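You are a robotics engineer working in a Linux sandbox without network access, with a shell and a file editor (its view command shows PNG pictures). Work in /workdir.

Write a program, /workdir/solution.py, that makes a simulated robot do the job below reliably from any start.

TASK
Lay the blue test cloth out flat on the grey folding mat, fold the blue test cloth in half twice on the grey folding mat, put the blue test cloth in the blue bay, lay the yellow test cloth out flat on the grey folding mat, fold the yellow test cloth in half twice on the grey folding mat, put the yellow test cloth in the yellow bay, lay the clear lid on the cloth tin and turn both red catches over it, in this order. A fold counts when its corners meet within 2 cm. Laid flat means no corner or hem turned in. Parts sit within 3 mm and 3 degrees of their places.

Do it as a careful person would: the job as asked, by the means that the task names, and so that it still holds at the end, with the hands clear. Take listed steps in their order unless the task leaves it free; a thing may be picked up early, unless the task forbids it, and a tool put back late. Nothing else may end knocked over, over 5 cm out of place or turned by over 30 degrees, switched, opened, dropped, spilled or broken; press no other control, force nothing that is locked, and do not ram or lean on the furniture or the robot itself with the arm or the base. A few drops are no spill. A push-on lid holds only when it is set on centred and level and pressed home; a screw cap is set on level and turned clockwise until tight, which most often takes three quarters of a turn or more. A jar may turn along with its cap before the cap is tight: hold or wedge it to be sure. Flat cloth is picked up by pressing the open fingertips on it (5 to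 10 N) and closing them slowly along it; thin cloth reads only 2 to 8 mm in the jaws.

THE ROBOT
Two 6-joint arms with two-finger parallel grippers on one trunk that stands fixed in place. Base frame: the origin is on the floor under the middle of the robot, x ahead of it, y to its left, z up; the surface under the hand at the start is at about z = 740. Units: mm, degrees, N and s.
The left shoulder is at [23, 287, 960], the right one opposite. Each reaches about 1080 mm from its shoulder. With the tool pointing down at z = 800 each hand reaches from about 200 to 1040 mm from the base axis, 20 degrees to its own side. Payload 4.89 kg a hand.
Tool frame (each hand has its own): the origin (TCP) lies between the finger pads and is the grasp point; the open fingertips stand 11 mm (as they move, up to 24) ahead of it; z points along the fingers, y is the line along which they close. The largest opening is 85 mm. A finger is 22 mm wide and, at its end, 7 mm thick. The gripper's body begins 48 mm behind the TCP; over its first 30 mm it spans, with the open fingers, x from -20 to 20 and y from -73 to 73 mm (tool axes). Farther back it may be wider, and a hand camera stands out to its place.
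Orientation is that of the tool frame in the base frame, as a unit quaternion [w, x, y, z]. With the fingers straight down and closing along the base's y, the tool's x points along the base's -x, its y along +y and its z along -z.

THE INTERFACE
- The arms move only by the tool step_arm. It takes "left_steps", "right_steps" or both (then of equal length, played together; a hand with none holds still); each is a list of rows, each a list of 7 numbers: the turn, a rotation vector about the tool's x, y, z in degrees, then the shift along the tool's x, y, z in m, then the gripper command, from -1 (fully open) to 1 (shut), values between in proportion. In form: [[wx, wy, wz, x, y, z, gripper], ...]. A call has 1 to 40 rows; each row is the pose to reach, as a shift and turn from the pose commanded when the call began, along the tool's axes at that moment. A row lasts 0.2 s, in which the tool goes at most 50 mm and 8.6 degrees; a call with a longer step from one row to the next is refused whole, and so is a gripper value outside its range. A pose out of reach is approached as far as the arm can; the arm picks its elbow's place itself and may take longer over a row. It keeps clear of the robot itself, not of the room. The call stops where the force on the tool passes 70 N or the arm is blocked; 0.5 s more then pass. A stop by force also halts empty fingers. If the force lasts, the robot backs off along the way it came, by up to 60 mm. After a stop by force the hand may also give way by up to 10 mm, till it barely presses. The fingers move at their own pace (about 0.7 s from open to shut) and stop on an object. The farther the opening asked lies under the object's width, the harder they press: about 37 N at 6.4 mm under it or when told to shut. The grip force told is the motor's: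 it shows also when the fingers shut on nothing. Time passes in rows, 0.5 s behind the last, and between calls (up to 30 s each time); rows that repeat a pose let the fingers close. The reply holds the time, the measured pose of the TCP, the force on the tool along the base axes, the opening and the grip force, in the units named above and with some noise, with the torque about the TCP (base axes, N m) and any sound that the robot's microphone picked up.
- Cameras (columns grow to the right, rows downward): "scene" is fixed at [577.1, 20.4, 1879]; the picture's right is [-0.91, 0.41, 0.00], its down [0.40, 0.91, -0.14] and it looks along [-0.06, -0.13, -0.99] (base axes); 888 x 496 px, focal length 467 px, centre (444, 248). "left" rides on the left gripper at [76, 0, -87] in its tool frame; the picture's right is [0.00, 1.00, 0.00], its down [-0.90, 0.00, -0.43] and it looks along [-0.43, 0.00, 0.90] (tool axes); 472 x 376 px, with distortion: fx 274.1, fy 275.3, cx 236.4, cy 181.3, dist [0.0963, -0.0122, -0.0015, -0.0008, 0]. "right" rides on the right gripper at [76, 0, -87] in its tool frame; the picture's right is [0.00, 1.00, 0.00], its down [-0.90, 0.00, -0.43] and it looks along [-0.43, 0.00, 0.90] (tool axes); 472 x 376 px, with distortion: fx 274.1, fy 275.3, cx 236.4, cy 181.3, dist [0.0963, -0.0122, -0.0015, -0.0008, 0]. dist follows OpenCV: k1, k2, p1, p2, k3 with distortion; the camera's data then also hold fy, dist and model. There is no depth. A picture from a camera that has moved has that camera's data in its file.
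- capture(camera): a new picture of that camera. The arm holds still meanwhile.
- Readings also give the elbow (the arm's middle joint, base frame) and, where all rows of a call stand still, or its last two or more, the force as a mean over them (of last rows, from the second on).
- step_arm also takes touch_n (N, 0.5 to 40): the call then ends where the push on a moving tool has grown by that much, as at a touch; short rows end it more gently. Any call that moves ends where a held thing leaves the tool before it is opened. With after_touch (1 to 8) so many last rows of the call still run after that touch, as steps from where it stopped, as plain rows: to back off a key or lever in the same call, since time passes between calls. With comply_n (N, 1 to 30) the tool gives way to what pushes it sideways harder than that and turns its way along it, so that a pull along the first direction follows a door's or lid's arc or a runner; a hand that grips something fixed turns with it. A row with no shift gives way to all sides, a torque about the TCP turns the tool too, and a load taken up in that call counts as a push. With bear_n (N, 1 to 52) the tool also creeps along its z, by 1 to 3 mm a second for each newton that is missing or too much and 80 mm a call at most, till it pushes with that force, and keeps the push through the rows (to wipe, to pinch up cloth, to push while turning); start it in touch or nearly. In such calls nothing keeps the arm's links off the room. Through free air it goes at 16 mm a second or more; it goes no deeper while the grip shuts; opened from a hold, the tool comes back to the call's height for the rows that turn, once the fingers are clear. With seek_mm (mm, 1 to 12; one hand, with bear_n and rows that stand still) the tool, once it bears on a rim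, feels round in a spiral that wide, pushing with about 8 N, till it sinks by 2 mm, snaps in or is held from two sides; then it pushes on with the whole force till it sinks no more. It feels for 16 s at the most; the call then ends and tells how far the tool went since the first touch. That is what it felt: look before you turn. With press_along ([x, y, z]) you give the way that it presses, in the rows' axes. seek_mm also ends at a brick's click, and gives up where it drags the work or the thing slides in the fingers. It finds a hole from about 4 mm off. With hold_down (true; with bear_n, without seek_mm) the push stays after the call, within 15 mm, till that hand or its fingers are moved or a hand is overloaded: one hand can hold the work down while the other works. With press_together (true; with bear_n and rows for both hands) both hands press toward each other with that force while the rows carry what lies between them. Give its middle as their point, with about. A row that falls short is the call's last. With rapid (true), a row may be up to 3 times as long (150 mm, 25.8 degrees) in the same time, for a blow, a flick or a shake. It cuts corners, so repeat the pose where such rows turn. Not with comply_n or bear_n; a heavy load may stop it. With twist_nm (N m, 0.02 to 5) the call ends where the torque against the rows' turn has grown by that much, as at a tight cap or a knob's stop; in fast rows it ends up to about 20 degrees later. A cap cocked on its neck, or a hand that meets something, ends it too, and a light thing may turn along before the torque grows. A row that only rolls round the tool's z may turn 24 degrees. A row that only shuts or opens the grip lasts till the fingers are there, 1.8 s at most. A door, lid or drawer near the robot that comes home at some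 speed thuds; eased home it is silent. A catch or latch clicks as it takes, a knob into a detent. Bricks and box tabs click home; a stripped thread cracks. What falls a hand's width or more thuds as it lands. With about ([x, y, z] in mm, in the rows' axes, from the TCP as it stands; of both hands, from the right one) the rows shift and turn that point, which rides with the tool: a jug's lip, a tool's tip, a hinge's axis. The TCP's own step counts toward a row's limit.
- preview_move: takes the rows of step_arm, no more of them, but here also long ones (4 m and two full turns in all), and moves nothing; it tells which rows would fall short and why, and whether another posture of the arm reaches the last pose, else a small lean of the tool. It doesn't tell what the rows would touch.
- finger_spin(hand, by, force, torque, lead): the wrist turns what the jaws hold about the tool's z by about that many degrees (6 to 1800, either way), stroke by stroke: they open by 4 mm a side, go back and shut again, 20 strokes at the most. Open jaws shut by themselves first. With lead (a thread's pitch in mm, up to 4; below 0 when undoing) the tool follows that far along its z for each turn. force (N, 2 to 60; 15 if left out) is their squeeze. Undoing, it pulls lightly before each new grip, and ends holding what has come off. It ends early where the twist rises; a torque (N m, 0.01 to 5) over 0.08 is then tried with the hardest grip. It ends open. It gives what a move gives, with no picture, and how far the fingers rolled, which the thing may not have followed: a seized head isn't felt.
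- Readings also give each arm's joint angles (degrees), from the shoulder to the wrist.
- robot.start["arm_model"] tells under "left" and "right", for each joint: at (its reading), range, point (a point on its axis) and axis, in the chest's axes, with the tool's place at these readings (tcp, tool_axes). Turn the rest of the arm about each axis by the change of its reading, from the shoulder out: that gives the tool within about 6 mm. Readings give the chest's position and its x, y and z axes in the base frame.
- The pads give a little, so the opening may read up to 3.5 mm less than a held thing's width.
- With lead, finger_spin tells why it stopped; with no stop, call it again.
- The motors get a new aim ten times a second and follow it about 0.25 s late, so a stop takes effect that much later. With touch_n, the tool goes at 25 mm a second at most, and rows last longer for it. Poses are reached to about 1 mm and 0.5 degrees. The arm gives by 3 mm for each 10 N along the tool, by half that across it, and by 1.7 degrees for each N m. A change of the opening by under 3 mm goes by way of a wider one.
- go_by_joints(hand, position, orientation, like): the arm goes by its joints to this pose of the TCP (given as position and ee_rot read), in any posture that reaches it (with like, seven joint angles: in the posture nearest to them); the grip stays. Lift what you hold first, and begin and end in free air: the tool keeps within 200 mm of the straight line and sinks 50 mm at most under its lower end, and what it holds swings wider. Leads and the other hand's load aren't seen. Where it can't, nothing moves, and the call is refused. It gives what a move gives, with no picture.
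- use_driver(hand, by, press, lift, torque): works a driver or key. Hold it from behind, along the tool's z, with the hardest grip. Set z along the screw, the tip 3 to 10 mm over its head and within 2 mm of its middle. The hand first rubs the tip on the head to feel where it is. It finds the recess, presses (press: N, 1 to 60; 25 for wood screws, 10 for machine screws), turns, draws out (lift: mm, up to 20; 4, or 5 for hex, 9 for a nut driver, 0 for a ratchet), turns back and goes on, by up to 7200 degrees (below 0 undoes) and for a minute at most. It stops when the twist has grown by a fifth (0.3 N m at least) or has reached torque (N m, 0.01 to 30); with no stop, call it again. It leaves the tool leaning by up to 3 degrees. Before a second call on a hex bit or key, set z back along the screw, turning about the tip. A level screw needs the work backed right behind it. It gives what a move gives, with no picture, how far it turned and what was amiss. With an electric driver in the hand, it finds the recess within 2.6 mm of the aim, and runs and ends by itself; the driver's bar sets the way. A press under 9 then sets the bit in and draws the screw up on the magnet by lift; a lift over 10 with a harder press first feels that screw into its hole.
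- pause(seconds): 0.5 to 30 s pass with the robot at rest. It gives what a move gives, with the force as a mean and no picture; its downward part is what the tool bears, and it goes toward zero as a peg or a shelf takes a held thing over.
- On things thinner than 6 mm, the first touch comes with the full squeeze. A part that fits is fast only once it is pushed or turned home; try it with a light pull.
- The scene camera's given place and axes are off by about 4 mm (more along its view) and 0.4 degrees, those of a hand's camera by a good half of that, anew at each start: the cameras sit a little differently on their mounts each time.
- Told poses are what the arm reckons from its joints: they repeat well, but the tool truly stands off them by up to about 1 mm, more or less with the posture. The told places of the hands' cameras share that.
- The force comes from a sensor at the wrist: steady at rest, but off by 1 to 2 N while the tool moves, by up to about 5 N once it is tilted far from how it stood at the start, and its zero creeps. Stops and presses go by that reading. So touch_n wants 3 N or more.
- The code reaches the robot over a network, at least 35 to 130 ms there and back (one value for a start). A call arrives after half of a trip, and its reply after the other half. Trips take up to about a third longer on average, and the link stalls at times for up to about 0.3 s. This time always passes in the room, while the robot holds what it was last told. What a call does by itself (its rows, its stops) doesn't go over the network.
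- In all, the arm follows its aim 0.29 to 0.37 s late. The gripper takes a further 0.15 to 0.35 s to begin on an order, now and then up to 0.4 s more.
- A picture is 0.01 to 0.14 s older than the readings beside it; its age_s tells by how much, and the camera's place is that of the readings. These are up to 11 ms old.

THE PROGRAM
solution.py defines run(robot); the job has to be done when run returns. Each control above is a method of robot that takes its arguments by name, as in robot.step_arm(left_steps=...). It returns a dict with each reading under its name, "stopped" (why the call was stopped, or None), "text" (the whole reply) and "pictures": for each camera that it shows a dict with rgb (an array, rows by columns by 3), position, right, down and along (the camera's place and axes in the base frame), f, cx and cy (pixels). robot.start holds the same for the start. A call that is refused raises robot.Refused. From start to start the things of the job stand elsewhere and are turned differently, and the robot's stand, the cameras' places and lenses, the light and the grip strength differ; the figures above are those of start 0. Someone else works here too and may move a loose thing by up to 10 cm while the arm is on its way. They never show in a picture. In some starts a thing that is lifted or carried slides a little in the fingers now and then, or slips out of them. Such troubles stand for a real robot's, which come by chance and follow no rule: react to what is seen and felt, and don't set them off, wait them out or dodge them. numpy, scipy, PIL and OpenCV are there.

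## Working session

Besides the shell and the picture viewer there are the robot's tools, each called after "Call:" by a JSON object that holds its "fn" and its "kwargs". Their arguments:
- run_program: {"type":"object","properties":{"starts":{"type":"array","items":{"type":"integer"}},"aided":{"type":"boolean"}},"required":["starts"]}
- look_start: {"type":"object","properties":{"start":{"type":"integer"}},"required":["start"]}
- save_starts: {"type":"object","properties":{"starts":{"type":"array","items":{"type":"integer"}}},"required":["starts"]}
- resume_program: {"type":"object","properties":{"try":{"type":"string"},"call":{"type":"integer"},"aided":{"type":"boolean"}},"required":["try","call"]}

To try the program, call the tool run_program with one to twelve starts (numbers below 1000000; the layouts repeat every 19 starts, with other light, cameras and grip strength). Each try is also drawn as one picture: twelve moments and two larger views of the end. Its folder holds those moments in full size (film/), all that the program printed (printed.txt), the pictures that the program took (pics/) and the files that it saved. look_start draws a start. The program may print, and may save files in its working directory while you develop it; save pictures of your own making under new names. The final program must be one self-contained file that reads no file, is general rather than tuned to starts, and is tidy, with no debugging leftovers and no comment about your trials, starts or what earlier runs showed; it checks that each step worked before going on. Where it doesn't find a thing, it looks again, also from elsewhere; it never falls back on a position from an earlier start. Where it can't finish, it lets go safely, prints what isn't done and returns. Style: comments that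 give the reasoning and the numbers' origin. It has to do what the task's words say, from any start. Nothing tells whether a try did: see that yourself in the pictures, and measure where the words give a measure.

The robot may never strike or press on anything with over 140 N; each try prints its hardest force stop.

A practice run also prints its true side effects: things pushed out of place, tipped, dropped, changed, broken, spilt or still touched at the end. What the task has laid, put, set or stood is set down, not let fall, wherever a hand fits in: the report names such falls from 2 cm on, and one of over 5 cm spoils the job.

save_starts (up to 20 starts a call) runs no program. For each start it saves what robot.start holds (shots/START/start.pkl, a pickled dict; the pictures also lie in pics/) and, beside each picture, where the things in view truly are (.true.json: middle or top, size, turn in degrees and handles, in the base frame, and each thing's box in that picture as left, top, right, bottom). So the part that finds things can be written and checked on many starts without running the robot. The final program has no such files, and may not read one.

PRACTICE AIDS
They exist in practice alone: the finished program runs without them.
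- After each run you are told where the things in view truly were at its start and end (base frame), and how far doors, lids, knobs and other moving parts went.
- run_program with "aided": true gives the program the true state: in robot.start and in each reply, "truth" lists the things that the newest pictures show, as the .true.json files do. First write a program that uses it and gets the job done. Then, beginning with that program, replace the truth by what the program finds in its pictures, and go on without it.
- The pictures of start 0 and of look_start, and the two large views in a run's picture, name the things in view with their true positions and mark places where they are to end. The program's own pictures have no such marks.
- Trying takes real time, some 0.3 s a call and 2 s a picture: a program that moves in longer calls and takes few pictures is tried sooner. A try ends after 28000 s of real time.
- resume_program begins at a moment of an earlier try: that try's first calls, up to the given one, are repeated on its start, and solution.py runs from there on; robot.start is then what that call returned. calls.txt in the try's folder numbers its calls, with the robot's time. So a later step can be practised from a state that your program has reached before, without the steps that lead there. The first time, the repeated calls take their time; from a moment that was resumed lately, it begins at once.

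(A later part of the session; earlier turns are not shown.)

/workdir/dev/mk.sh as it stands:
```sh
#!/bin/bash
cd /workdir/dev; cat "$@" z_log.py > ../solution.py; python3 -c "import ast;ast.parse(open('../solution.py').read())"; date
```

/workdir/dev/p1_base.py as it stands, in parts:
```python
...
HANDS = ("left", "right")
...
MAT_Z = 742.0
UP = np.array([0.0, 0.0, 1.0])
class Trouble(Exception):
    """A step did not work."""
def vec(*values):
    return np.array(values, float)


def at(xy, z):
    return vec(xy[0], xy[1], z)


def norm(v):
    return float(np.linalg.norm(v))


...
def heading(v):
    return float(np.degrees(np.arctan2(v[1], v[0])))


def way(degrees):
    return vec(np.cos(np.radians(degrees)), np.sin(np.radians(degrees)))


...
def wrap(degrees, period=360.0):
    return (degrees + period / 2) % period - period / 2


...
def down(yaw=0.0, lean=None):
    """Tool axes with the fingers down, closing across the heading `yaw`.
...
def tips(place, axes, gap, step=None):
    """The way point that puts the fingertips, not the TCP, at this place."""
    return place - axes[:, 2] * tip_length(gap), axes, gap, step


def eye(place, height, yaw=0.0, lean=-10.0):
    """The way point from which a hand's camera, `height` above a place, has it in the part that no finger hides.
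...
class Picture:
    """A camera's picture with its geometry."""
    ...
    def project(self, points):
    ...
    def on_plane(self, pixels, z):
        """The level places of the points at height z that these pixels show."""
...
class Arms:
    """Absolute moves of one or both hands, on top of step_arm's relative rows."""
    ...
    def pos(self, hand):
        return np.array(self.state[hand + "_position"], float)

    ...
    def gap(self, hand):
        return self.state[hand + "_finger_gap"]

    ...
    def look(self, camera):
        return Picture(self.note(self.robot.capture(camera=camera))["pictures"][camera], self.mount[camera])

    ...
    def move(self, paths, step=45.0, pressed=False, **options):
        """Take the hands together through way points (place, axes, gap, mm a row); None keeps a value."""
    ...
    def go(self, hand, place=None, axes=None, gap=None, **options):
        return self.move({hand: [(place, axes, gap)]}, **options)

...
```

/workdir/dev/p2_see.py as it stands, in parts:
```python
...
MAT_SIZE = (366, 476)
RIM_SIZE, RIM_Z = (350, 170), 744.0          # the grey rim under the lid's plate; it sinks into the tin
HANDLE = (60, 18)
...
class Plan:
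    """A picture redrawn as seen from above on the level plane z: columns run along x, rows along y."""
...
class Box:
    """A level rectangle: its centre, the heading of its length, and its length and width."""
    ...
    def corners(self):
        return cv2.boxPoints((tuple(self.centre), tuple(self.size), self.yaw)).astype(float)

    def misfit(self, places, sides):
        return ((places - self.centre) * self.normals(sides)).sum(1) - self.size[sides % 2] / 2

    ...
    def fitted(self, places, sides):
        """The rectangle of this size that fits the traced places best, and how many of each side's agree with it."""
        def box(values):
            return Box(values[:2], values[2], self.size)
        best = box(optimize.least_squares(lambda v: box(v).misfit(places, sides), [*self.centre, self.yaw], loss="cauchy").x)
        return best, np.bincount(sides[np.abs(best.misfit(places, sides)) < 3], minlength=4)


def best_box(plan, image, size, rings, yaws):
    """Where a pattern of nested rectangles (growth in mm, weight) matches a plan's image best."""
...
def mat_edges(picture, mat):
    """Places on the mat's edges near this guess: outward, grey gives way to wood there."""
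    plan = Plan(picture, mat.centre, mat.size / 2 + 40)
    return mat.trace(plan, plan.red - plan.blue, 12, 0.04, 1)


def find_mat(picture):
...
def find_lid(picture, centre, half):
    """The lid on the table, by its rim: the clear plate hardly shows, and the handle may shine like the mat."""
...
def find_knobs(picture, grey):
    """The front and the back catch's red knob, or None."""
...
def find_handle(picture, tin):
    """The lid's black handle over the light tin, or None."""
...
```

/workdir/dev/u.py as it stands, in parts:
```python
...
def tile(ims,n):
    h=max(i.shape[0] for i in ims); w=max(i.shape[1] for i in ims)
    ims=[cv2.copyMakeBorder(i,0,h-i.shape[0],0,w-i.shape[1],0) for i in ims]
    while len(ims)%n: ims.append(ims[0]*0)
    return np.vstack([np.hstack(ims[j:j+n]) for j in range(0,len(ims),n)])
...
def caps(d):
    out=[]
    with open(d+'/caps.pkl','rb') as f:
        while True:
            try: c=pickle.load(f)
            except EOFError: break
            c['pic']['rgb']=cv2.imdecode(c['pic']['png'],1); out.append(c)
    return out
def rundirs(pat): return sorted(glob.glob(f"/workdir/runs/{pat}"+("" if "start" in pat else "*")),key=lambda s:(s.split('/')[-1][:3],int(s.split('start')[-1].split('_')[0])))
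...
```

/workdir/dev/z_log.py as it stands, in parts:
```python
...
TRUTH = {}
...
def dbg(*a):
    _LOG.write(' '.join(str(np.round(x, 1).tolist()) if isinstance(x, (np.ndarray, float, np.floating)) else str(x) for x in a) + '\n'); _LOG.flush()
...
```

View /workdir/dev/v/s.jpg

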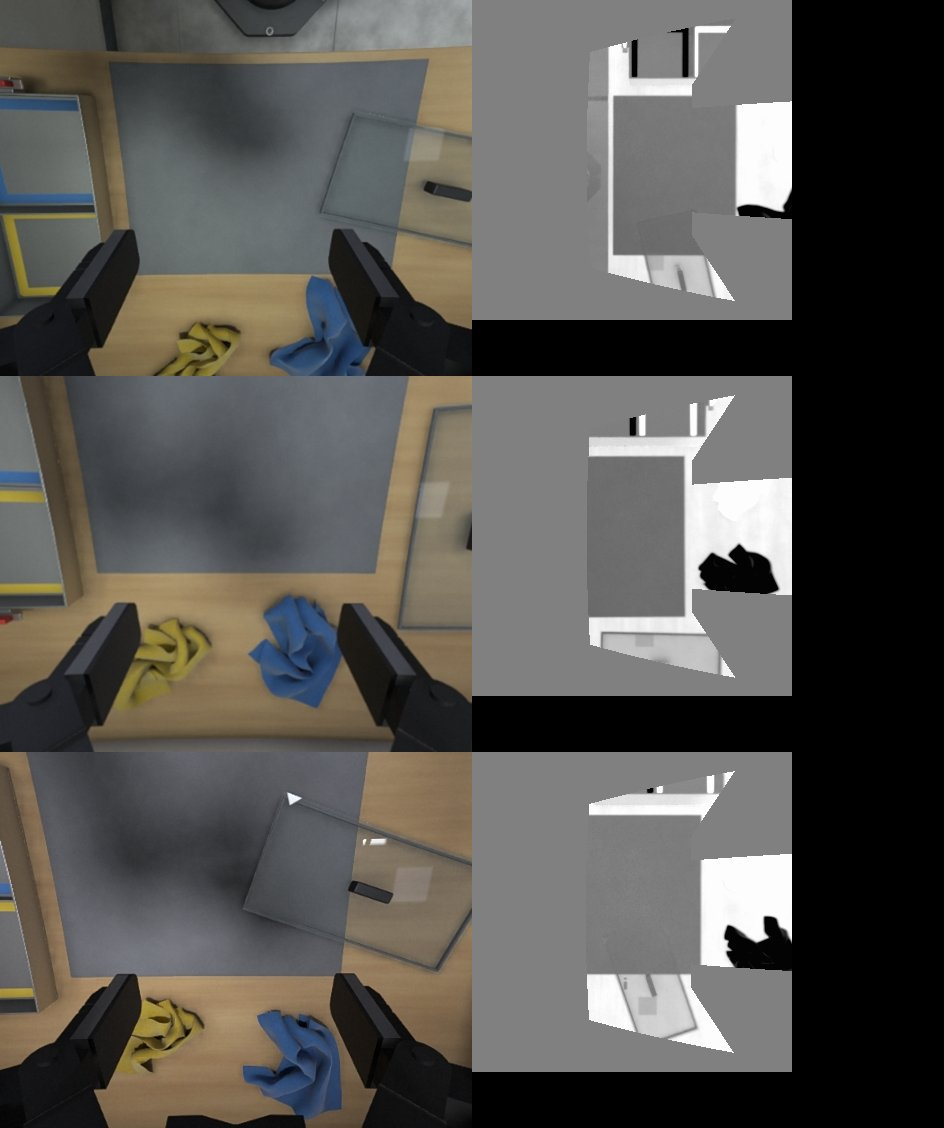

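```bash
cd /workdir/dev; sed -i 's/plan.red - plan.blue, 12, 0.04, 1)/plan.red - plan.blue, 12, 0.02, 1)/' p2_see.py; cat > p3_bench.py <<'EOF'


# The side wall stands 158 mm from the tin's middle and the right forearm's end 165 mm to that side of
# an upright tool, so over the tin the fingertips lean toward the wall, which swings the arm away from it.
TIN_LEAN = 9.0
LID_GRIP_Z = 774.0          # the TCP for a lid on the mat: the fingertips then stay 3 mm over its plate
SEAT_RISE = 39.5            # from the mat to the lid's seat; caught on the walls it stands 6 mm higher


class Bench:
    """The mat, the tin, its lid and its catches."""

    def __init__(self, arms):
        self.arms = arms
        self.mat = None
        self.grey = None

    def parked(self, hand):
        """Beside the mat, where the hand casts no shadow on it and clears the cabinet and the wall."""
        return at(self.mat + (vec(-120, 340) if hand == "left" else vec(-60, -280)), 1020), down(), None

    def survey(self):
        """Find the mat, and on its edges the error of the right camera's mount (about 2 mm and 0.2 degrees)."""
        arms = self.arms
        for spot in ((500, -120), (620, -120), (400, -120), (500, 30), (500, -250)):
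            arms.move({"right": [eye(at(spot, MAT_Z), 460)], "left": [(vec(460, 330, 1080), down(), 85)]})
            mat = find_mat(arms.look("right"))
            if mat:
                break
        else:
            raise Trouble("the mat is not in sight")
        # A mount's error turns with the hand and grows with its height, while the mat stays put.
        views = []
        for offset, height, yaw, lean in (((0, 0), 460, 0, -10), ((0, -40), 460, -90, -5), ((-60, -190), 230, -90, 0)):
            arms.go("right", *eye(at(mat.centre + offset, MAT_Z), height, yaw, lean))
            picture = arms.look("right")
            places, sides = mat_edges(picture, mat)
            views.append((picture, picture.project(np.c_[places, np.full(len(places), MAT_Z)]), sides))

        def misfits(values):
            box, mount = Box(values[:2], values[2], np.add(MAT_SIZE, values[3])), values[4:]
            edges = [box.misfit(Picture(seen.data, mount).on_plane(pixels, MAT_Z), sides) for seen, pixels, sides in views if len(sides)]
            return np.r_[np.concatenate(edges), values[3] / 2, mount[:3] / 1.5, mount[3:] / 0.15]

        values = optimize.least_squares(misfits, np.r_[mat.centre, mat.yaw, np.zeros(7)], loss="cauchy").x
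        self.mat, arms.mount["right"] = values[:2], values[4:]
        plan = Plan(views[0][0], self.mat - vec(0, 80), vec(160, 140), mm=4)
        self.grey = np.median(plan.rgb[plan.seen], 0)

    def see_tin(self):
        """The tin, by its two knobs, and the picture. It is loose, so it is looked at before each use."""
        for offset in ((45, -360), (130, -360), (-40, -360), (45, -260)):
            self.arms.go("right", *eye(at(self.mat + offset, 790), 300, -90, TIN_LEAN))
            picture = self.arms.look("right")
            knobs = find_knobs(picture, self.grey)
            if knobs:
                front, back = (knob.centre for knob in knobs)
                return Box((front + back) / 2, heading(back - front), (358, 184)), knobs, picture
        raise Trouble("the tin is not in sight")

    def see_lid(self, hand, first=None):
        """Look for the lid where it was, then beside the mat and on it."""
        spots = [self.mat + offset for offset in ((60, 320), (200, 330), (-40, 280), (0, 100), (0, -80))]
        for spot in ([] if first is None else [first]) + spots[0 if hand == "left" else 3:]:
            self.arms.go(hand, *eye(at(spot, MAT_Z), 420))
            lid = find_lid(self.arms.look(hand), spot, vec(330, 330))
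            if lid:
                return lid
        raise Trouble("the lid is not in sight")

    def take_lid(self, hand, lid):
        """Grip the handle, and give the hand's yaw less the lid's.

        The left hand takes it across. The right hand takes it by its ends, since then it can lean while
        the lid stays level.
        """
        arms = self.arms
        twist, lean, width = (0, 0, HANDLE[1]) if hand == "left" else (-90, TIN_LEAN, HANDLE[0])
        for _ in range(6):
            yaw = wrap(lid.yaw, 180) + twist
            arms.go(hand, *eye(at(lid.centre, RIM_Z), 300, yaw, lean))
            seen = find_lid(arms.look(hand), lid.centre, vec(280, 280)) or self.see_lid(hand, lid.centre)
            moved, lid = norm(seen.centre - lid.centre) > 15, seen
            if moved:
                continue
            yaw += wrap(lid.yaw + twist - yaw, 180)
            arms.go(hand, at(lid.centre, LID_GRIP_Z + 32), down(yaw, way(yaw) * lean), min(85, width + 40))
            if arms.go(hand, at(lid.centre, LID_GRIP_Z), step=5, touch_n=5):
                arms.go(hand, gap=0)
                if abs(arms.gap(hand) - width) < 4:
                    return yaw - twist
            arms.move({hand: [(None, None, 85), (arms.pos(hand) + 80 * UP,)]})
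        raise Trouble("the lid's handle could not be gripped")

    def set_down(self, hand, z):
        """Lower the held lid until it is borne, which is expected with the TCP at z."""
        arms = self.arms
        place = arms.aim[hand][0]
        arms.go(hand, at(place, z + 14), step=20)
        arms.go(hand, at(place, z - 8), step=2.5, touch_n=5)

    def let_go(self, hand):
        self.arms.move({hand: [(None, None, 85), (self.arms.pos(hand) + 70 * UP, None, None, 25)]})

    def shift_lid(self, lid, goal):
        """The left hand lays the lid at the goal, lengthwise ahead. It carries it low, in case it slips."""
        arms = self.arms
        for _ in range(4):
            self.take_lid("left", lid)
            carry = LID_GRIP_Z + 18
            # It turns where its corners, 201 mm out, miss both the cabinet and the heaps.
            turning = at(self.mat + vec(-10, 220), carry)
            if arms.move({"left": [(at(arms.pos("left"), carry), None, None, 10), (turning, None, None, 30),
                                   (None, down()), (at(goal, carry), None, None, 30)]}):
                self.set_down("left", LID_GRIP_Z)
            self.let_go("left")
            lid = self.see_lid("left", goal)
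            if norm(lid.centre - goal) < 20 and abs(wrap(lid.yaw, 180)) < 10:
                return lid
        raise Trouble("the lid could not be moved")

    def clear_mat(self):
        """Move the lid aside if it lies on the mat."""
        self.arms.go("right", *self.parked("right"))
        lid = self.see_lid("left")
        if lid.corners()[:, 1].min() < self.mat[1] + MAT_SIZE[1] / 2 - 3:
            self.shift_lid(lid, self.mat + vec(5, 365))
        self.arms.go("left", *self.parked("left"))

    def lay_lid(self):
        """Only the left hand reaches the lid and only the right one the tin, so it changes hands on the mat."""
        arms = self.arms
        arms.go("right", *self.parked("right"))
        lid = self.shift_lid(self.see_lid("left"), self.mat + vec(10, 20))
        arms.go("left", *self.parked("left"))
        high = LID_GRIP_Z + 80          # the rim then passes 10 mm over the knobs
        for _ in range(4):
            tin = self.see_tin()[0]
            self.take_lid("right", lid)
            home = arms.aim["right"]
            beside = tin.centre + vec(0, 215)
            axes = down(tin.yaw - 90, way(tin.yaw - 90) * TIN_LEAN)
            if arms.move({"right": [(home[0] + 18 * UP, None, None, 10), (at(beside, LID_GRIP_Z + 18), axes, None, 30),
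                                    (at(beside, high), None, None, 25), (at(tin.centre + ERR, high), None, None, 30)]}):
                seat = LID_GRIP_Z + SEAT_RISE
                self.set_down("right", seat)
                if arms.pos("right")[2] > seat + 2.5:
                    arms.move({"right": [(), ()]}, bear_n=8, seek_mm=6, press_along=list(axes.T @ -UP))
                if arms.pos("right")[2] < seat + 2.5:
                    self.let_go("right")
                    tin, _, picture = self.see_tin()
                    handle = find_handle(picture, tin)
                    if handle is None or norm(handle.centre - tin.centre) > 7:
                        raise Trouble("the lid is not seen to lie on the tin")
                    return
                # It has shifted in the fingers: back on the mat it can be measured and gripped afresh.
                if arms.move({"right": [(at(arms.pos("right"), high), None, None, 20), (at(beside, high), None, None, 30),
                                        (home[0] + 18 * UP, home[1], None, 30)]}):
                    self.set_down("right", LID_GRIP_Z)
            self.let_go("right")
            lid = self.see_lid("right", home[0][:2])
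        raise Trouble("the lid does not seat")

    def turn_catches(self):
        """Turn each knob a quarter, in a loose fork so that the tin is not dragged, until it clicks."""
        arms = self.arms
        clicked = [False, False]
        for attempt in range(4):
            tin, knobs, _ = self.see_tin()
            # The tongues point to the mat when open, so the front one turns clockwise and the back one the other way.
            todo = [(index, sense, knob) for index, (sense, knob) in enumerate(zip((-1, 1), knobs))
                    if abs(wrap(knob.yaw - tin.yaw, 180)) > 12 or not (clicked[index] or attempt > 1)]
            if not todo:
                return
            for index, sense, knob in todo:
                def fork(z, angle, gap, step=None):
                    return tips(at(knob.centre, z), down(tin.yaw - 90 + sense * angle, vec(0, -TIN_LEAN)), gap, step)

                now = np.clip(wrap(sense * (knob.yaw - tin.yaw - 90) - 45, 180) + 45, 0, 90)
                arms.move({"right": [fork(870, now, 26), fork(822, now, 26, 25)]})
                if arms.move({"right": [fork(799, now, 26, 5)]}, touch_n=5):
                    arms.move({"right": [fork(799, now, 12), ()]})
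                    # The knob lags the 12 mm fork by about 8 degrees.
                    for angle in (97, 102, 106):
                        arms.move({"right": [fork(799, angle, 12), ()]})
                        if "click" in arms.state["text"]:
                            clicked[index] = True
                            break
                    arms.move({"right": [fork(799, 92, 26), ()]})
                arms.go("right", arms.pos("right") + 70 * UP, step=25)
        raise Trouble("a catch does not turn")
EOF
cat > y2.py <<'EOF'
ERR = vec(0, 0)
def run(robot):
    global ERR
    a = Arms(robot); b = Bench(a)
    k = int(abs(a.pos('right')[0] * 10)) % 3
    ERR = [vec(0, 0), vec(4, 0), vec(0, 4.5)][k]; print('ERR', ERR)
    b.survey(); print('mat', np.round(b.mat - TRUTH['grey folding mat']['top'][:2], 1), np.round(a.mount['right'], 2))
    b.clear_mat(); dbg('TRUE', TRUTH['clear tin lid'])
    t = b.see_tin()[0]; print('tin', np.round(t.centre - TRUTH['cloth tin']['centre'][:2], 1), round(t.yaw, 2))
    b.lay_lid(); b.turn_catches()
    a.move({h: [b.parked(h)] for h in HANDS})
EOF
./mk.sh p1_base.py p2_see.py p3_bench.py y2.py
```

```text
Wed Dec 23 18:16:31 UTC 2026
```

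Call:
{"fn": "run_program", "kwargs": {"starts": [6,8,13,14,12,11], "aided": true}}

```text
start 6: the program ran to its end; ended at 12 s after 10 calls; force stops 0; side effects: none; picture: runs/036_start6/film.png
truly, at the start (base frame, mm): blue test cloth middle [909.0, 57.0, 754.0], its own corners [[813.0, 61.0, 741.0], [783.0, 14.0, 741.0], [958.0, -65.0, 764.0], [996.0, 132.0, 745.0]], 40% lying open; grey folding mat top [595.0, -82.0, 742.0], turned -90.0 degrees; blue bay top [550.0, -442.0, 744.0], turned -90.0 degrees; yellow test cloth middle [979.0, -189.0, 755.0], its own corners [[943.0, -117.0, 746.0], [900.0, -213.0, 747.0], [989.0, -329.0, 741.0], [1083.0, -160.0, 741.0]], 33% lying open; yellow bay top [730.0, -442.0, 744.0], turned -90.0 degrees; clear tin lid middle [573.0, 175.0, 759.0], turned -19.0 degrees; front turn catch middle [448.0, -438.0, 800.0], turned to -0.0 degrees (shut 0.0, open 90.0); cloth tin middle [640.0, -442.0, 765.0], turned -90.0 degrees
truly, at the end (base frame, mm): blue test cloth middle [909.0, 57.0, 754.0], its own corners [[813.0, 61.0, 741.0], [783.0, 14.0, 741.0], [958.0, -65.0, 764.0], [996.0, 132.0, 745.0]], 40% lying open; grey folding mat top [595.0, -82.0, 742.0], turned -90.0 degrees; blue bay top [550.0, -442.0, 744.0], turned -90.0 degrees; yellow test cloth middle [979.0, -189.0, 755.0], its own corners [[943.0, -117.0, 746.0], [900.0, -213.0, 747.0], [989.0, -329.0, 741.0], [1083.0, -160.0, 741.0]], 33% lying open; yellow bay top [730.0, -442.0, 744.0], turned -90.0 degrees; clear tin lid middle [573.0, 175.0, 759.0], turned -19.0 degrees; front turn catch middle [448.0, -438.0, 800.0], turned to -0.0 degrees (shut 0.0, open 90.0); cloth tin middle [640.0, -442.0, 765.0], turned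 -90.0 degrees
truly, parts that move: front turn catch turns from 0 (shut) to 90 (open) degrees: -0 at the start, -0 to -0 on the way, -0 at the end
ERR [4. 0.]
EXC  mat']['top'][:2], 1), np.round(a.mount['right'], 2))
    ~~~~~~~~^^
  File "solution.py", line 494, in survey
    raise Trouble("the mat is not in sight")
<run_path>.Trouble: the mat is not in sight

start 8: the program ran to its end; ended at 117 s after 62 calls; force stops 0; side effects: none; picture: runs/036_start8/film.png
truly, at the start (base frame, mm): blue test cloth middle [822.0, 58.0, 754.0], its own corners [[733.0, 81.0, 741.0], [737.0, 16.0, 741.0], [808.0, -43.0, 741.0], [962.0, 76.0, 746.0]], 37% lying open; grey folding mat top [445.0, -82.0, 742.0], turned -90.0 degrees; blue bay top [400.0, -442.0, 744.0], turned -90.0 degrees; yellow test cloth middle [778.0, -223.0, 755.0], its own corners [[753.0, -172.0, 741.0], [705.0, -252.0, 755.0], [823.0, -334.0, 741.0], [899.0, -208.0, 741.0]], 33% lying open; yellow bay top [580.0, -442.0, 744.0], turned -90.0 degrees; clear tin lid middle [424.0, 197.0, 759.0], turned 175.0 degrees; back turn catch middle [682.0, -438.0, 800.0], turned to 0.0 degrees (shut 0.0, open 90.0); cloth tin middle [490.0, -442.0, 765.0], turned -90.0 degrees; front turn catch middle [298.0, -438.0, 800.0], turned to -0.0 degrees (shut 0.0, open 90.0)
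truly, at the end (base frame, mm): blue test cloth middle [822.0, 58.0, 754.0], its own corners [[733.0, 81.0, 741.0], [737.0, 16.0, 741.0], [808.0, -43.0, 741.0], [962.0, 76.0, 746.0]], 37% lying open; grey folding mat top [445.0, -82.0, 742.0], turned -90.0 degrees; blue bay top [391.0, -441.0, 744.0], turned -91.0 degrees; yellow test cloth middle [778.0, -223.0, 755.0], its own corners [[753.0, -172.0, 741.0], [705.0, -252.0, 755.0], [823.0, -334.0, 741.0], [899.0, -208.0, 741.0]], 33% lying open; yellow bay top [571.0, -443.0, 744.0], turned -91.0 degrees; clear tin lid middle [481.0, -429.0, 802.0], turned 89.0 degrees; cloth tin middle [481.0, -442.0, 765.0], turned -91.0 degrees; back turn catch middle [673.0, -440.0, 800.0], turned to 0.0 degrees (shut 0.0, open 90.0); front turn catch middle [289.0, -436.0, 800.0], turned to 0.0 degrees (shut 0.0, open 90.0)
truly, parts that move: back turn catch turns from 0 (shut) to 90 (open) degrees: 0 at the start, 0 to 0 on the way, 0 at the end; front turn catch turns from 0 (shut) to 90 (open) degrees: -0 at the start, -0 to -0 on the way, 0 at the end
ERR [0.  4.5]
mat [-1.1  1.3] [ 0.3  -1.33  1.39  0.14  0.02 -0.03]
tin [-0.6  4.6] -0.1
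EXC lid(); b.turn_catches()
    ~~~~~~~~~^^
  File "solution.py", line 617, in lay_lid
    raise Trouble("the lid is not seen to lie on the tin")
<run_path>.Trouble: the lid is not seen to lie on the tin

start 13: the program ran to its end; ended at 10 s after 10 calls; force stops 0; side effects: none; picture: runs/036_start13/film.png
truly, at the start (base frame, mm): blue test cloth middle [887.0, 69.0, 755.0], its own corners [[797.0, 79.0, 741.0], [808.0, -7.0, 741.0], [912.0, -24.0, 741.0], [1024.0, 121.0, 742.0]], 36% lying open; grey folding mat top [545.0, -82.0, 742.0], turned -90.0 degrees; blue bay top [500.0, -442.0, 744.0], turned -90.0 degrees; yellow test cloth middle [919.0, -206.0, 761.0], its own corners [[910.0, -151.0, 754.0], [866.0, -249.0, 741.0], [972.0, -317.0, 741.0], [994.0, -158.0, 741.0]], 25% lying open; yellow bay top [680.0, -442.0, 744.0], turned -90.0 degrees; clear tin lid middle [562.0, 241.0, 758.0], turned 90.0 degrees; cloth tin middle [590.0, -442.0, 765.0], turned -90.0 degrees; front turn catch middle [398.0, -438.0, 800.0], turned to -0.0 degrees (shut 0.0, open 90.0); back turn catch middle [782.0, -438.0, 800.0], turned to 0.0 degrees (shut 0.0, open 90.0)
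truly, at the end (base frame, mm): blue test cloth middle [887.0, 69.0, 755.0], its own corners [[797.0, 79.0, 741.0], [808.0, -7.0, 741.0], [912.0, -24.0, 741.0], [1024.0, 121.0, 742.0]], 36% lying open; grey folding mat top [545.0, -82.0, 742.0], turned -90.0 degrees; blue bay top [500.0, -442.0, 744.0], turned -90.0 degrees; yellow test cloth middle [919.0, -206.0, 761.0], its own corners [[910.0, -151.0, 754.0], [866.0, -249.0, 741.0], [972.0, -317.0, 741.0], [994.0, -158.0, 741.0]], 25% lying open; yellow bay top [680.0, -442.0, 744.0], turned -90.0 degrees; clear tin lid middle [562.0, 241.0, 758.0], turned 90.0 degrees; front turn catch middle [398.0, -438.0, 800.0], turned to -0.0 degrees (shut 0.0, open 90.0); cloth tin middle [590.0, -442.0, 765.0], turned -90.0 degrees; back turn catch middle [782.0, -438.0, 800.0], turned to 0.0 degrees (shut 0.0, open 90.0)
truly, parts that move: front turn catch turns from 0 (shut) to 90 (open) degrees: -0 at the start, -0 to -0 on the way, -0 at the end; back turn catch turns from 0 (shut) to 90 (open) degrees: 0 at the start, 0 to 0 on the way, 0 at the end
ERR [0. 0.]
EXC  mat']['top'][:2], 1), np.round(a.mount['right'], 2))
    ~~~~~~~~^^
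  File "solution.py", line 494, in survey
    raise Trouble("the mat is not in sight")
<run_path>.Trouble: the mat is not in sight

start 14: the program ran to its end; ended at 11 s after 10 calls; force stops 0; side effects: none; picture: runs/036_start14/film.png
truly, at the start (base frame, mm): blue test cloth middle [809.0, 57.0, 754.0], its own corners [[713.0, 61.0, 741.0], [683.0, 14.0, 741.0], [858.0, -65.0, 764.0], [896.0, 132.0, 745.0]], 40% lying open; grey folding mat top [495.0, -82.0, 742.0], turned -90.0 degrees; blue bay top [450.0, -442.0, 744.0], turned -90.0 degrees; yellow test cloth middle [839.0, -202.0, 754.0], its own corners [[796.0, -133.0, 753.0], [770.0, -228.0, 748.0], [889.0, -316.0, 742.0], [905.0, -159.0, 741.0]], 32% lying open; yellow bay top [630.0, -442.0, 744.0], turned -90.0 degrees; clear tin lid middle [683.0, 293.0, 757.0], turned 90.0 degrees; back turn catch middle [732.0, -438.0, 800.0], turned to 0.0 degrees (shut 0.0, open 90.0); cloth tin middle [540.0, -442.0, 765.0], turned -90.0 degrees; front turn catch middle [348.0, -438.0, 800.0], turned to -0.0 degrees (shut 0.0, open 90.0)
truly, at the end (base frame, mm): blue test cloth middle [809.0, 57.0, 754.0], its own corners [[713.0, 61.0, 741.0], [683.0, 14.0, 741.0], [858.0, -65.0, 764.0], [896.0, 132.0, 745.0]], 40% lying open; grey folding mat top [495.0, -82.0, 742.0], turned -90.0 degrees; blue bay top [450.0, -442.0, 744.0], turned -90.0 degrees; yellow test cloth middle [839.0, -202.0, 754.0], its own corners [[796.0, -133.0, 753.0], [770.0, -228.0, 748.0], [889.0, -316.0, 742.0], [905.0, -159.0, 741.0]], 32% lying open; yellow bay top [630.0, -442.0, 744.0], turned -90.0 degrees; clear tin lid middle [683.0, 293.0, 757.0], turned 90.0 degrees; front turn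 catch middle [348.0, -438.0, 800.0], turned to -0.0 degrees (shut 0.0, open 90.0); cloth tin middle [540.0, -442.0, 765.0], turned -90.0 degrees; back turn catch middle [732.0, -438.0, 800.0], turned to 0.0 degrees (shut 0.0, open 90.0)
truly, parts that move: back turn catch turns from 0 (shut) to 90 (open) degrees: 0 at the start, 0 to 0 on the way, 0 at the end; front turn catch turns from 0 (shut) to 90 (open) degrees: -0 at the start, -0 to -0 on the way, -0 at the end
ERR [4. 0.]
EXC  mat']['top'][:2], 1), np.round(a.mount['right'], 2))
    ~~~~~~~~^^
  File "solution.py", line 494, in survey
    raise Trouble("the mat is not in sight")
<run_path>.Trouble: the mat is not in sight

start 12: the program ran to its end; ended at 133 s after 71 calls; force stops 0; side effects: none; picture: runs/036_start12/film.png
truly, at the start (base frame, mm): blue test cloth middle [847.0, -9.0, 757.0], its own corners [[756.0, -13.0, 741.0], [760.0, -91.0, 741.0], [868.0, -118.0, 743.0], [964.0, 81.0, 743.0]], 40% lying open; grey folding mat top [495.0, -182.0, 742.0], turned -90.0 degrees; blue bay top [450.0, -542.0, 744.0], turned -90.0 degrees; yellow test cloth middle [796.0, -295.0, 756.0], its own corners [[789.0, -234.0, 740.0], [718.0, -294.0, 756.0], [820.0, -417.0, 741.0], [882.0, -293.0, 741.0]], 28% lying open; yellow bay top [630.0, -542.0, 744.0], turned -90.0 degrees; clear tin lid middle [527.0, 79.0, 759.0], turned 161.0 degrees; front turn catch middle [348.0, -538.0, 800.0], turned to -0.0 degrees (shut 0.0, open 90.0); cloth tin middle [540.0, -542.0, 765.0], turned -90.0 degrees; back turn catch middle [732.0, -538.0, 800.0], turned to 0.0 degrees (shut 0.0, open 90.0)
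truly, at the end (base frame, mm): blue test cloth middle [847.0, -9.0, 757.0], its own corners [[756.0, -13.0, 741.0], [760.0, -91.0, 741.0], [868.0, -118.0, 743.0], [964.0, 81.0, 743.0]], 40% lying open; grey folding mat top [495.0, -182.0, 742.0], turned -90.0 degrees; blue bay top [450.0, -540.0, 744.0], turned -90.0 degrees; yellow test cloth middle [796.0, -295.0, 756.0], its own corners [[789.0, -234.0, 740.0], [718.0, -294.0, 756.0], [820.0, -417.0, 741.0], [882.0, -293.0, 741.0]], 28% lying open; yellow bay top [630.0, -540.0, 744.0], turned -90.0 degrees; clear tin lid middle [541.0, -539.0, 798.0], turned 90.0 degrees; front turn catch middle [353.0, -541.0, 800.0], turned to 90.0 degrees (shut 0.0, open 90.0); cloth tin middle [540.0, -540.0, 765.0], turned -90.0 degrees; back turn catch middle [728.0, -540.0, 800.0], turned to 90.0 degrees (shut 0.0, open 90.0)
truly, parts that move: front turn catch turns from 0 (shut) to 90 (open) degrees: -0 at the start, -0 to 90 on the way, 90 at the end; back turn catch turns from 0 (shut) to 90 (open) degrees: 0 at the start, 0 to 90 on the way, 90 at the end
ERR [4. 0.]
mat [ 0.3 -0.3] [ 0.59  0.38 -0.13  0.12 -0.09 -0.03]
tin [0.8 2.4] 0.07

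start 11: the program ran to its end; ended at 175 s after 89 calls; force stops 0; side effects: none; picture: runs/036_start11/film.png
truly, at the start (base frame, mm): blue test cloth middle [909.0, 57.0, 754.0], its own corners [[813.0, 61.0, 741.0], [783.0, 14.0, 741.0], [958.0, -65.0, 764.0], [996.0, 132.0, 745.0]], 40% lying open; grey folding mat top [595.0, -82.0, 742.0], turned -90.0 degrees; blue bay top [550.0, -442.0, 744.0], turned -90.0 degrees; yellow test cloth middle [959.0, -198.0, 755.0], its own corners [[952.0, -151.0, 741.0], [881.0, -191.0, 759.0], [962.0, -324.0, 741.0], [1038.0, -199.0, 741.0]], 27% lying open; yellow bay top [730.0, -442.0, 744.0], turned -90.0 degrees; clear tin lid middle [708.0, 286.0, 757.0], turned 98.0 degrees; cloth tin middle [640.0, -442.0, 765.0], turned -90.0 degrees; front turn catch middle [448.0, -438.0, 800.0], turned to -0.0 degrees (shut 0.0, open 90.0); back turn catch middle [832.0, -438.0, 800.0], turned to 0.0 degrees (shut 0.0, open 90.0)
truly, at the end (base frame, mm): blue test cloth middle [909.0, 57.0, 754.0], its own corners [[813.0, 61.0, 741.0], [783.0, 14.0, 741.0], [958.0, -65.0, 764.0], [996.0, 132.0, 745.0]], 40% lying open; grey folding mat top [595.0, -82.0, 742.0], turned -90.0 degrees; blue bay top [499.0, -475.0, 744.0], turned -97.0 degrees; yellow test cloth middle [959.0, -198.0, 755.0], its own corners [[952.0, -151.0, 741.0], [881.0, -191.0, 759.0], [962.0, -324.0, 741.0], [1038.0, -199.0, 741.0]], 27% lying open; yellow bay top [678.0, -497.0, 744.0], turned -97.0 degrees; clear tin lid middle [591.0, -479.0, 802.0], turned 82.0 degrees; back turn catch middle [780.0, -506.0, 800.0], turned to 0.0 degrees (shut 0.0, open 90.0); cloth tin middle [589.0, -486.0, 765.0], turned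 -97.0 degrees; front turn catch middle [400.0, -458.0, 800.0], turned to 14.2 degrees (shut 0.0, open 90.0)
truly, parts that move: front turn catch turns from 0 (shut) to 90 (open) degrees: -0 at the start, -0 to 14.2 on the way, 14.2 at the end; back turn catch turns from 0 (shut) to 90 (open) degrees: 0 at the start, 0 to 0 on the way, 0 at the end
ERR [0.  4.5]
mat [-2.5 -0. ] [-0.54  0.92  1.69  0.12  0.09 -0.03]
tin [-1.8  3.4] 0.05
EXC    b.lay_lid(); b.turn_catches()
                 ~~~~~~~~~~~~~~^^
  File "solution.py", line 654, in turn_catches
    raise Trouble("a catch does not turn")
<run_path>.Trouble: a catch does not turn
```

```bash
cd /workdir/dev; for s in 8 12 11; do echo == $s; grep -E "touch_n|bear_n|leant|reach|heard" ../runs/036_start$s/log.txt | grep -E " r:|leant" | sed 's/stopped in row//; s/the force on the tool changed by as m.*//' | cut -c1-330 | head -9; done; cat > t7.py <<'EOF'
exec(open('p1_base.py').read()); exec(open('p2_see.py').read())
from u import caps, rundirs, tile
np.set_printoptions(precision=1,suppress=True)
for d in rundirs('036'):
    c=caps(d)[0]; picture=Picture(c['pic'])
    plan = Plan(picture, picture.position, vec(480, 480), mm=3)
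    wood = plan.red - plan.blue
    wood = np.clip(wood - np.median(wood[plan.seen]), -0.5, 0.5) * plan.seen
    guess = best_box(plan, wood, MAT_SIZE, ((8, 1), (-8, -1)), np.arange(-6, 6.1, 1.5))
    mat, support = guess.fitted(*mat_edges(picture, guess)); print(d[-8:],guess.centre,guess.yaw,mat.centre,round(mat.yaw,1),support,c['truth']['grey folding mat']['top'])
EOF
python3 t7.py
```

```text
== 8
[54 138s t=85.8] step_arm 7 {'touch_n': 5} r:[455.5, -58.8, 774.1] F[0.2, -0.4, 0.1] T[0.05, 0.04] g85.1/0.0
[58 157s t=95.7] step_arm 9 {'touch_n': 5} r:[489.7, -432.5, 817.0] F[0.0, -0.2, -2.3] T[0.05, -0.14] g59.9/24.1 STOP  7 (right hand): 
[59 197s t=113.1] step_arm 2 {'bear_n': 8, 'seek_mm': 6, 'press_along': [np.float64(0.15643446504023087), np.float64(-1.917577660441471e-17), np.float64(0.9876883405951378)]} r:[480.4, -425.8, 815.5] F[-2.2, -2.8, 8.2] T[0.38, 0.0] g59.9/23.1 | the right tool went since the first touch: [-9.0, 6.1, -1.4]
== 12
[46 128s t=80.9] step_arm 7 {'touch_n': 5} r:[507.9, -162.0, 774.4] F[0.1, 0.8, -0.1] T[-0.13, 0.01] g85.3/0.2
[50 148s t=92.0] step_arm 10 {'touch_n': 5} r:[544.2, -540.4, 821.9] F[-2.7, 1.0, -2.7] T[-0.14, -0.21] g60.1/30.2 STOP  6 (right hand): 
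[51 159s t=97.2] step_arm 2 {'bear_n': 8, 'seek_mm': 6, 'press_along': [np.float64(0.1564344650402309), np.float64(-5.2241477802418017e-20), np.float64(0.9876883405951378)]} r:[540.2, -540.4, 812.5] F[-0.3, 0.0, -3.5] T[-0.24, 0.08] g60.1/30.8 STOP  2 (right hand): it sank and bears again, or is held fro | the right tool went si
[58 174s t=106.0] step_arm 5 {'touch_n': 5} r:[349.8, -535.8, 823.0] F[-0.5, 0.5, -0.1] T[-0.08, -0.08] g26.0/0.0
[60 181s t=111.1] step_arm 13  r:[349.4, -537.2, 824.3] F[2.1, -3.7, 1.1] T[-0.21, -0.06] g12.5/2.3 | heard: click
[64 193s t=119.3] step_arm 5 {'touch_n': 5} r:[732.8, -536.0, 822.8] F[0.3, 0.9, 0.1] T[-0.13, 0.03] g25.5/0.1
[66 200s t=123.7] step_arm 13  r:[732.2, -536.5, 824.4] F[-2.4, -3.7, 1.5] T[-0.22, -0.02] g12.5/1.9 | heard: click
== 11
[35 91s t=58.4] step_arm 7 {'touch_n': 5} r:[599.9, -62.0, 773.6] F[0.2, 0.9, 0.3] T[-0.14, 0.02] g85.1/0.0
[39 106s t=67.8] step_arm 9 {'touch_n': 5} r:[638.3, -433.8, 818.8] F[0.9, 0.2, -3.5] T[-0.06, 0.04] g59.9/33.9 STOP  7 (right hand): 
[40 144s t=85.3] step_arm 2 {'bear_n': 8, 'seek_mm': 6, 'press_along': [np.float64(0.15643446504023084), np.float64(-6.726980010238245e-18), np.float64(0.9876883405951377)]} r:[631.6, -437.8, 815.5] F[-6.1, -1.2, 9.4] T[0.08, 0.7] g59.9/33.6 | the right tool went since the first touch: [-6.6, -3.9, -1.6]
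[47 160s t=94.7] step_arm 5 {'touch_n': 5} r:[438.1, -431.8, 822.2] F[-0.2, 0.6, 0.1] T[-0.11, -0.04] g26.3/0.1
[49 167s t=99.7] step_arm 13  r:[439.9, -432.4, 824.5] F[6.0, -1.4, 0.9] T[-0.09, -0.12] g11.5/0.1 | heard: click
[53 178s t=107.1] step_arm 5 {'touch_n': 5} r:[822.8, -447.6, 834.9] F[0.2, 0.1, 0.4] T[0.05, 0.05] g25.5/0.4 STOP  5 (right hand): 
[58 188s t=114.4] step_arm 5 {'touch_n': 5} r:[418.3, -440.8, 823.5] F[0.2, 0.3, -0.4] T[-0.06, 0.02] g26.3/0.0
[60 197s t=120.2] step_arm 13  r:[419.9, -441.3, 824.3] F[5.1, -2.5, 0.5] T[-0.05, -0.04] g12.6/0.0 | heard: click
[64 210s t=128.2] step_arm 5 {'touch_n': 5} r:[802.5, -465.0, 835.1] F[-0.6, 0.3, 0.5] T[-0.03, -0.07] g26.3/0.0 STOP  4 (right hand): 
6_start6 [591.6 -84. ] 0.0 [591.3 -85. ] -0.2 [ 7  0 30 18] [595.0, -82.0, 742.0]
6_start8 [445.6 -82.1] 0.0 [445.3 -82.4] 0.0 [22  0  0 26] [445.0, -82.0, 742.0]
_start11 [588.7 -80.5] 0.0 [589.4 -79.1] 0.1 [20 21 30 14] [595.0, -82.0, 742.0]
_start12 [ 494.4 -184.7] 0.0 [ 494.8 -184. ] 0.0 [21 24  0 30] [495.0, -182.0, 742.0]
_start13 [542.8 -84.8] 0.0 [542.5 -85.5] 0.4 [ 6  0 30 23] [545.0, -82.0, 742.0]
_start14 [498.5 -81.7] 0.0 [497.9 -77.7] -0.2 [21 29  0  0] [495.0, -82.0, 742.0]
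```

```bash
cd /workdir/dev; cat > t7.py <<'EOF'
exec(open('p1_base.py').read()); exec(open('p2_see.py').read())
from u import caps, rundirs, tile
np.set_printoptions(precision=2,suppress=True,linewidth=200)
ims=[]
for d in rundirs('036')[:1]+rundirs('036')[-1:]:
    c=caps(d)[0]; picture=Picture(c['pic']); m=Box(c['truth']['grey folding mat']['top'][:2],0,MAT_SIZE)
    plan = Plan(picture, m.centre, m.size / 2 + 40); w=plan.red-plan.blue
    ims+=[picture.rgb[:,:,::-1],cv2.cvtColor(np.uint8(np.clip(128+200*w*plan.seen,0,255)),cv2.COLOR_GRAY2BGR)]
    print(w[-60:-20:2,100]); print(w[20:60:2,100])
cv2.imwrite('v/s.jpg',tile(ims,4),[1,85])
EOF
python3 t7.py
```

```text
[-0.04 -0.04 -0.04 -0.04 -0.03 -0.03 -0.04 -0.05 -0.06 -0.05 -0.02  0.06  0.14  0.2   0.24  0.28  0.32  0.34  0.38  0.42]
[ 0.52  0.53  0.53  0.52  0.51  0.5   0.49  0.46  0.35  0.19  0.06  0.02  0.02  0.01  0.   -0.01 -0.01  0.01  0.    0.  ]
[-0.07 -0.07 -0.07 -0.07 -0.08 -0.08 -0.07 -0.07 -0.07 -0.06 -0.07 -0.04  0.08  0.27  0.4   0.44  0.44  0.45  0.46  0.45]
[ 0.43  0.44  0.44  0.46  0.47  0.46  0.44  0.36  0.19  0.02 -0.04 -0.03 -0.03 -0.04 -0.02 -0.02 -0.03 -0.04 -0.04 -0.03]
```

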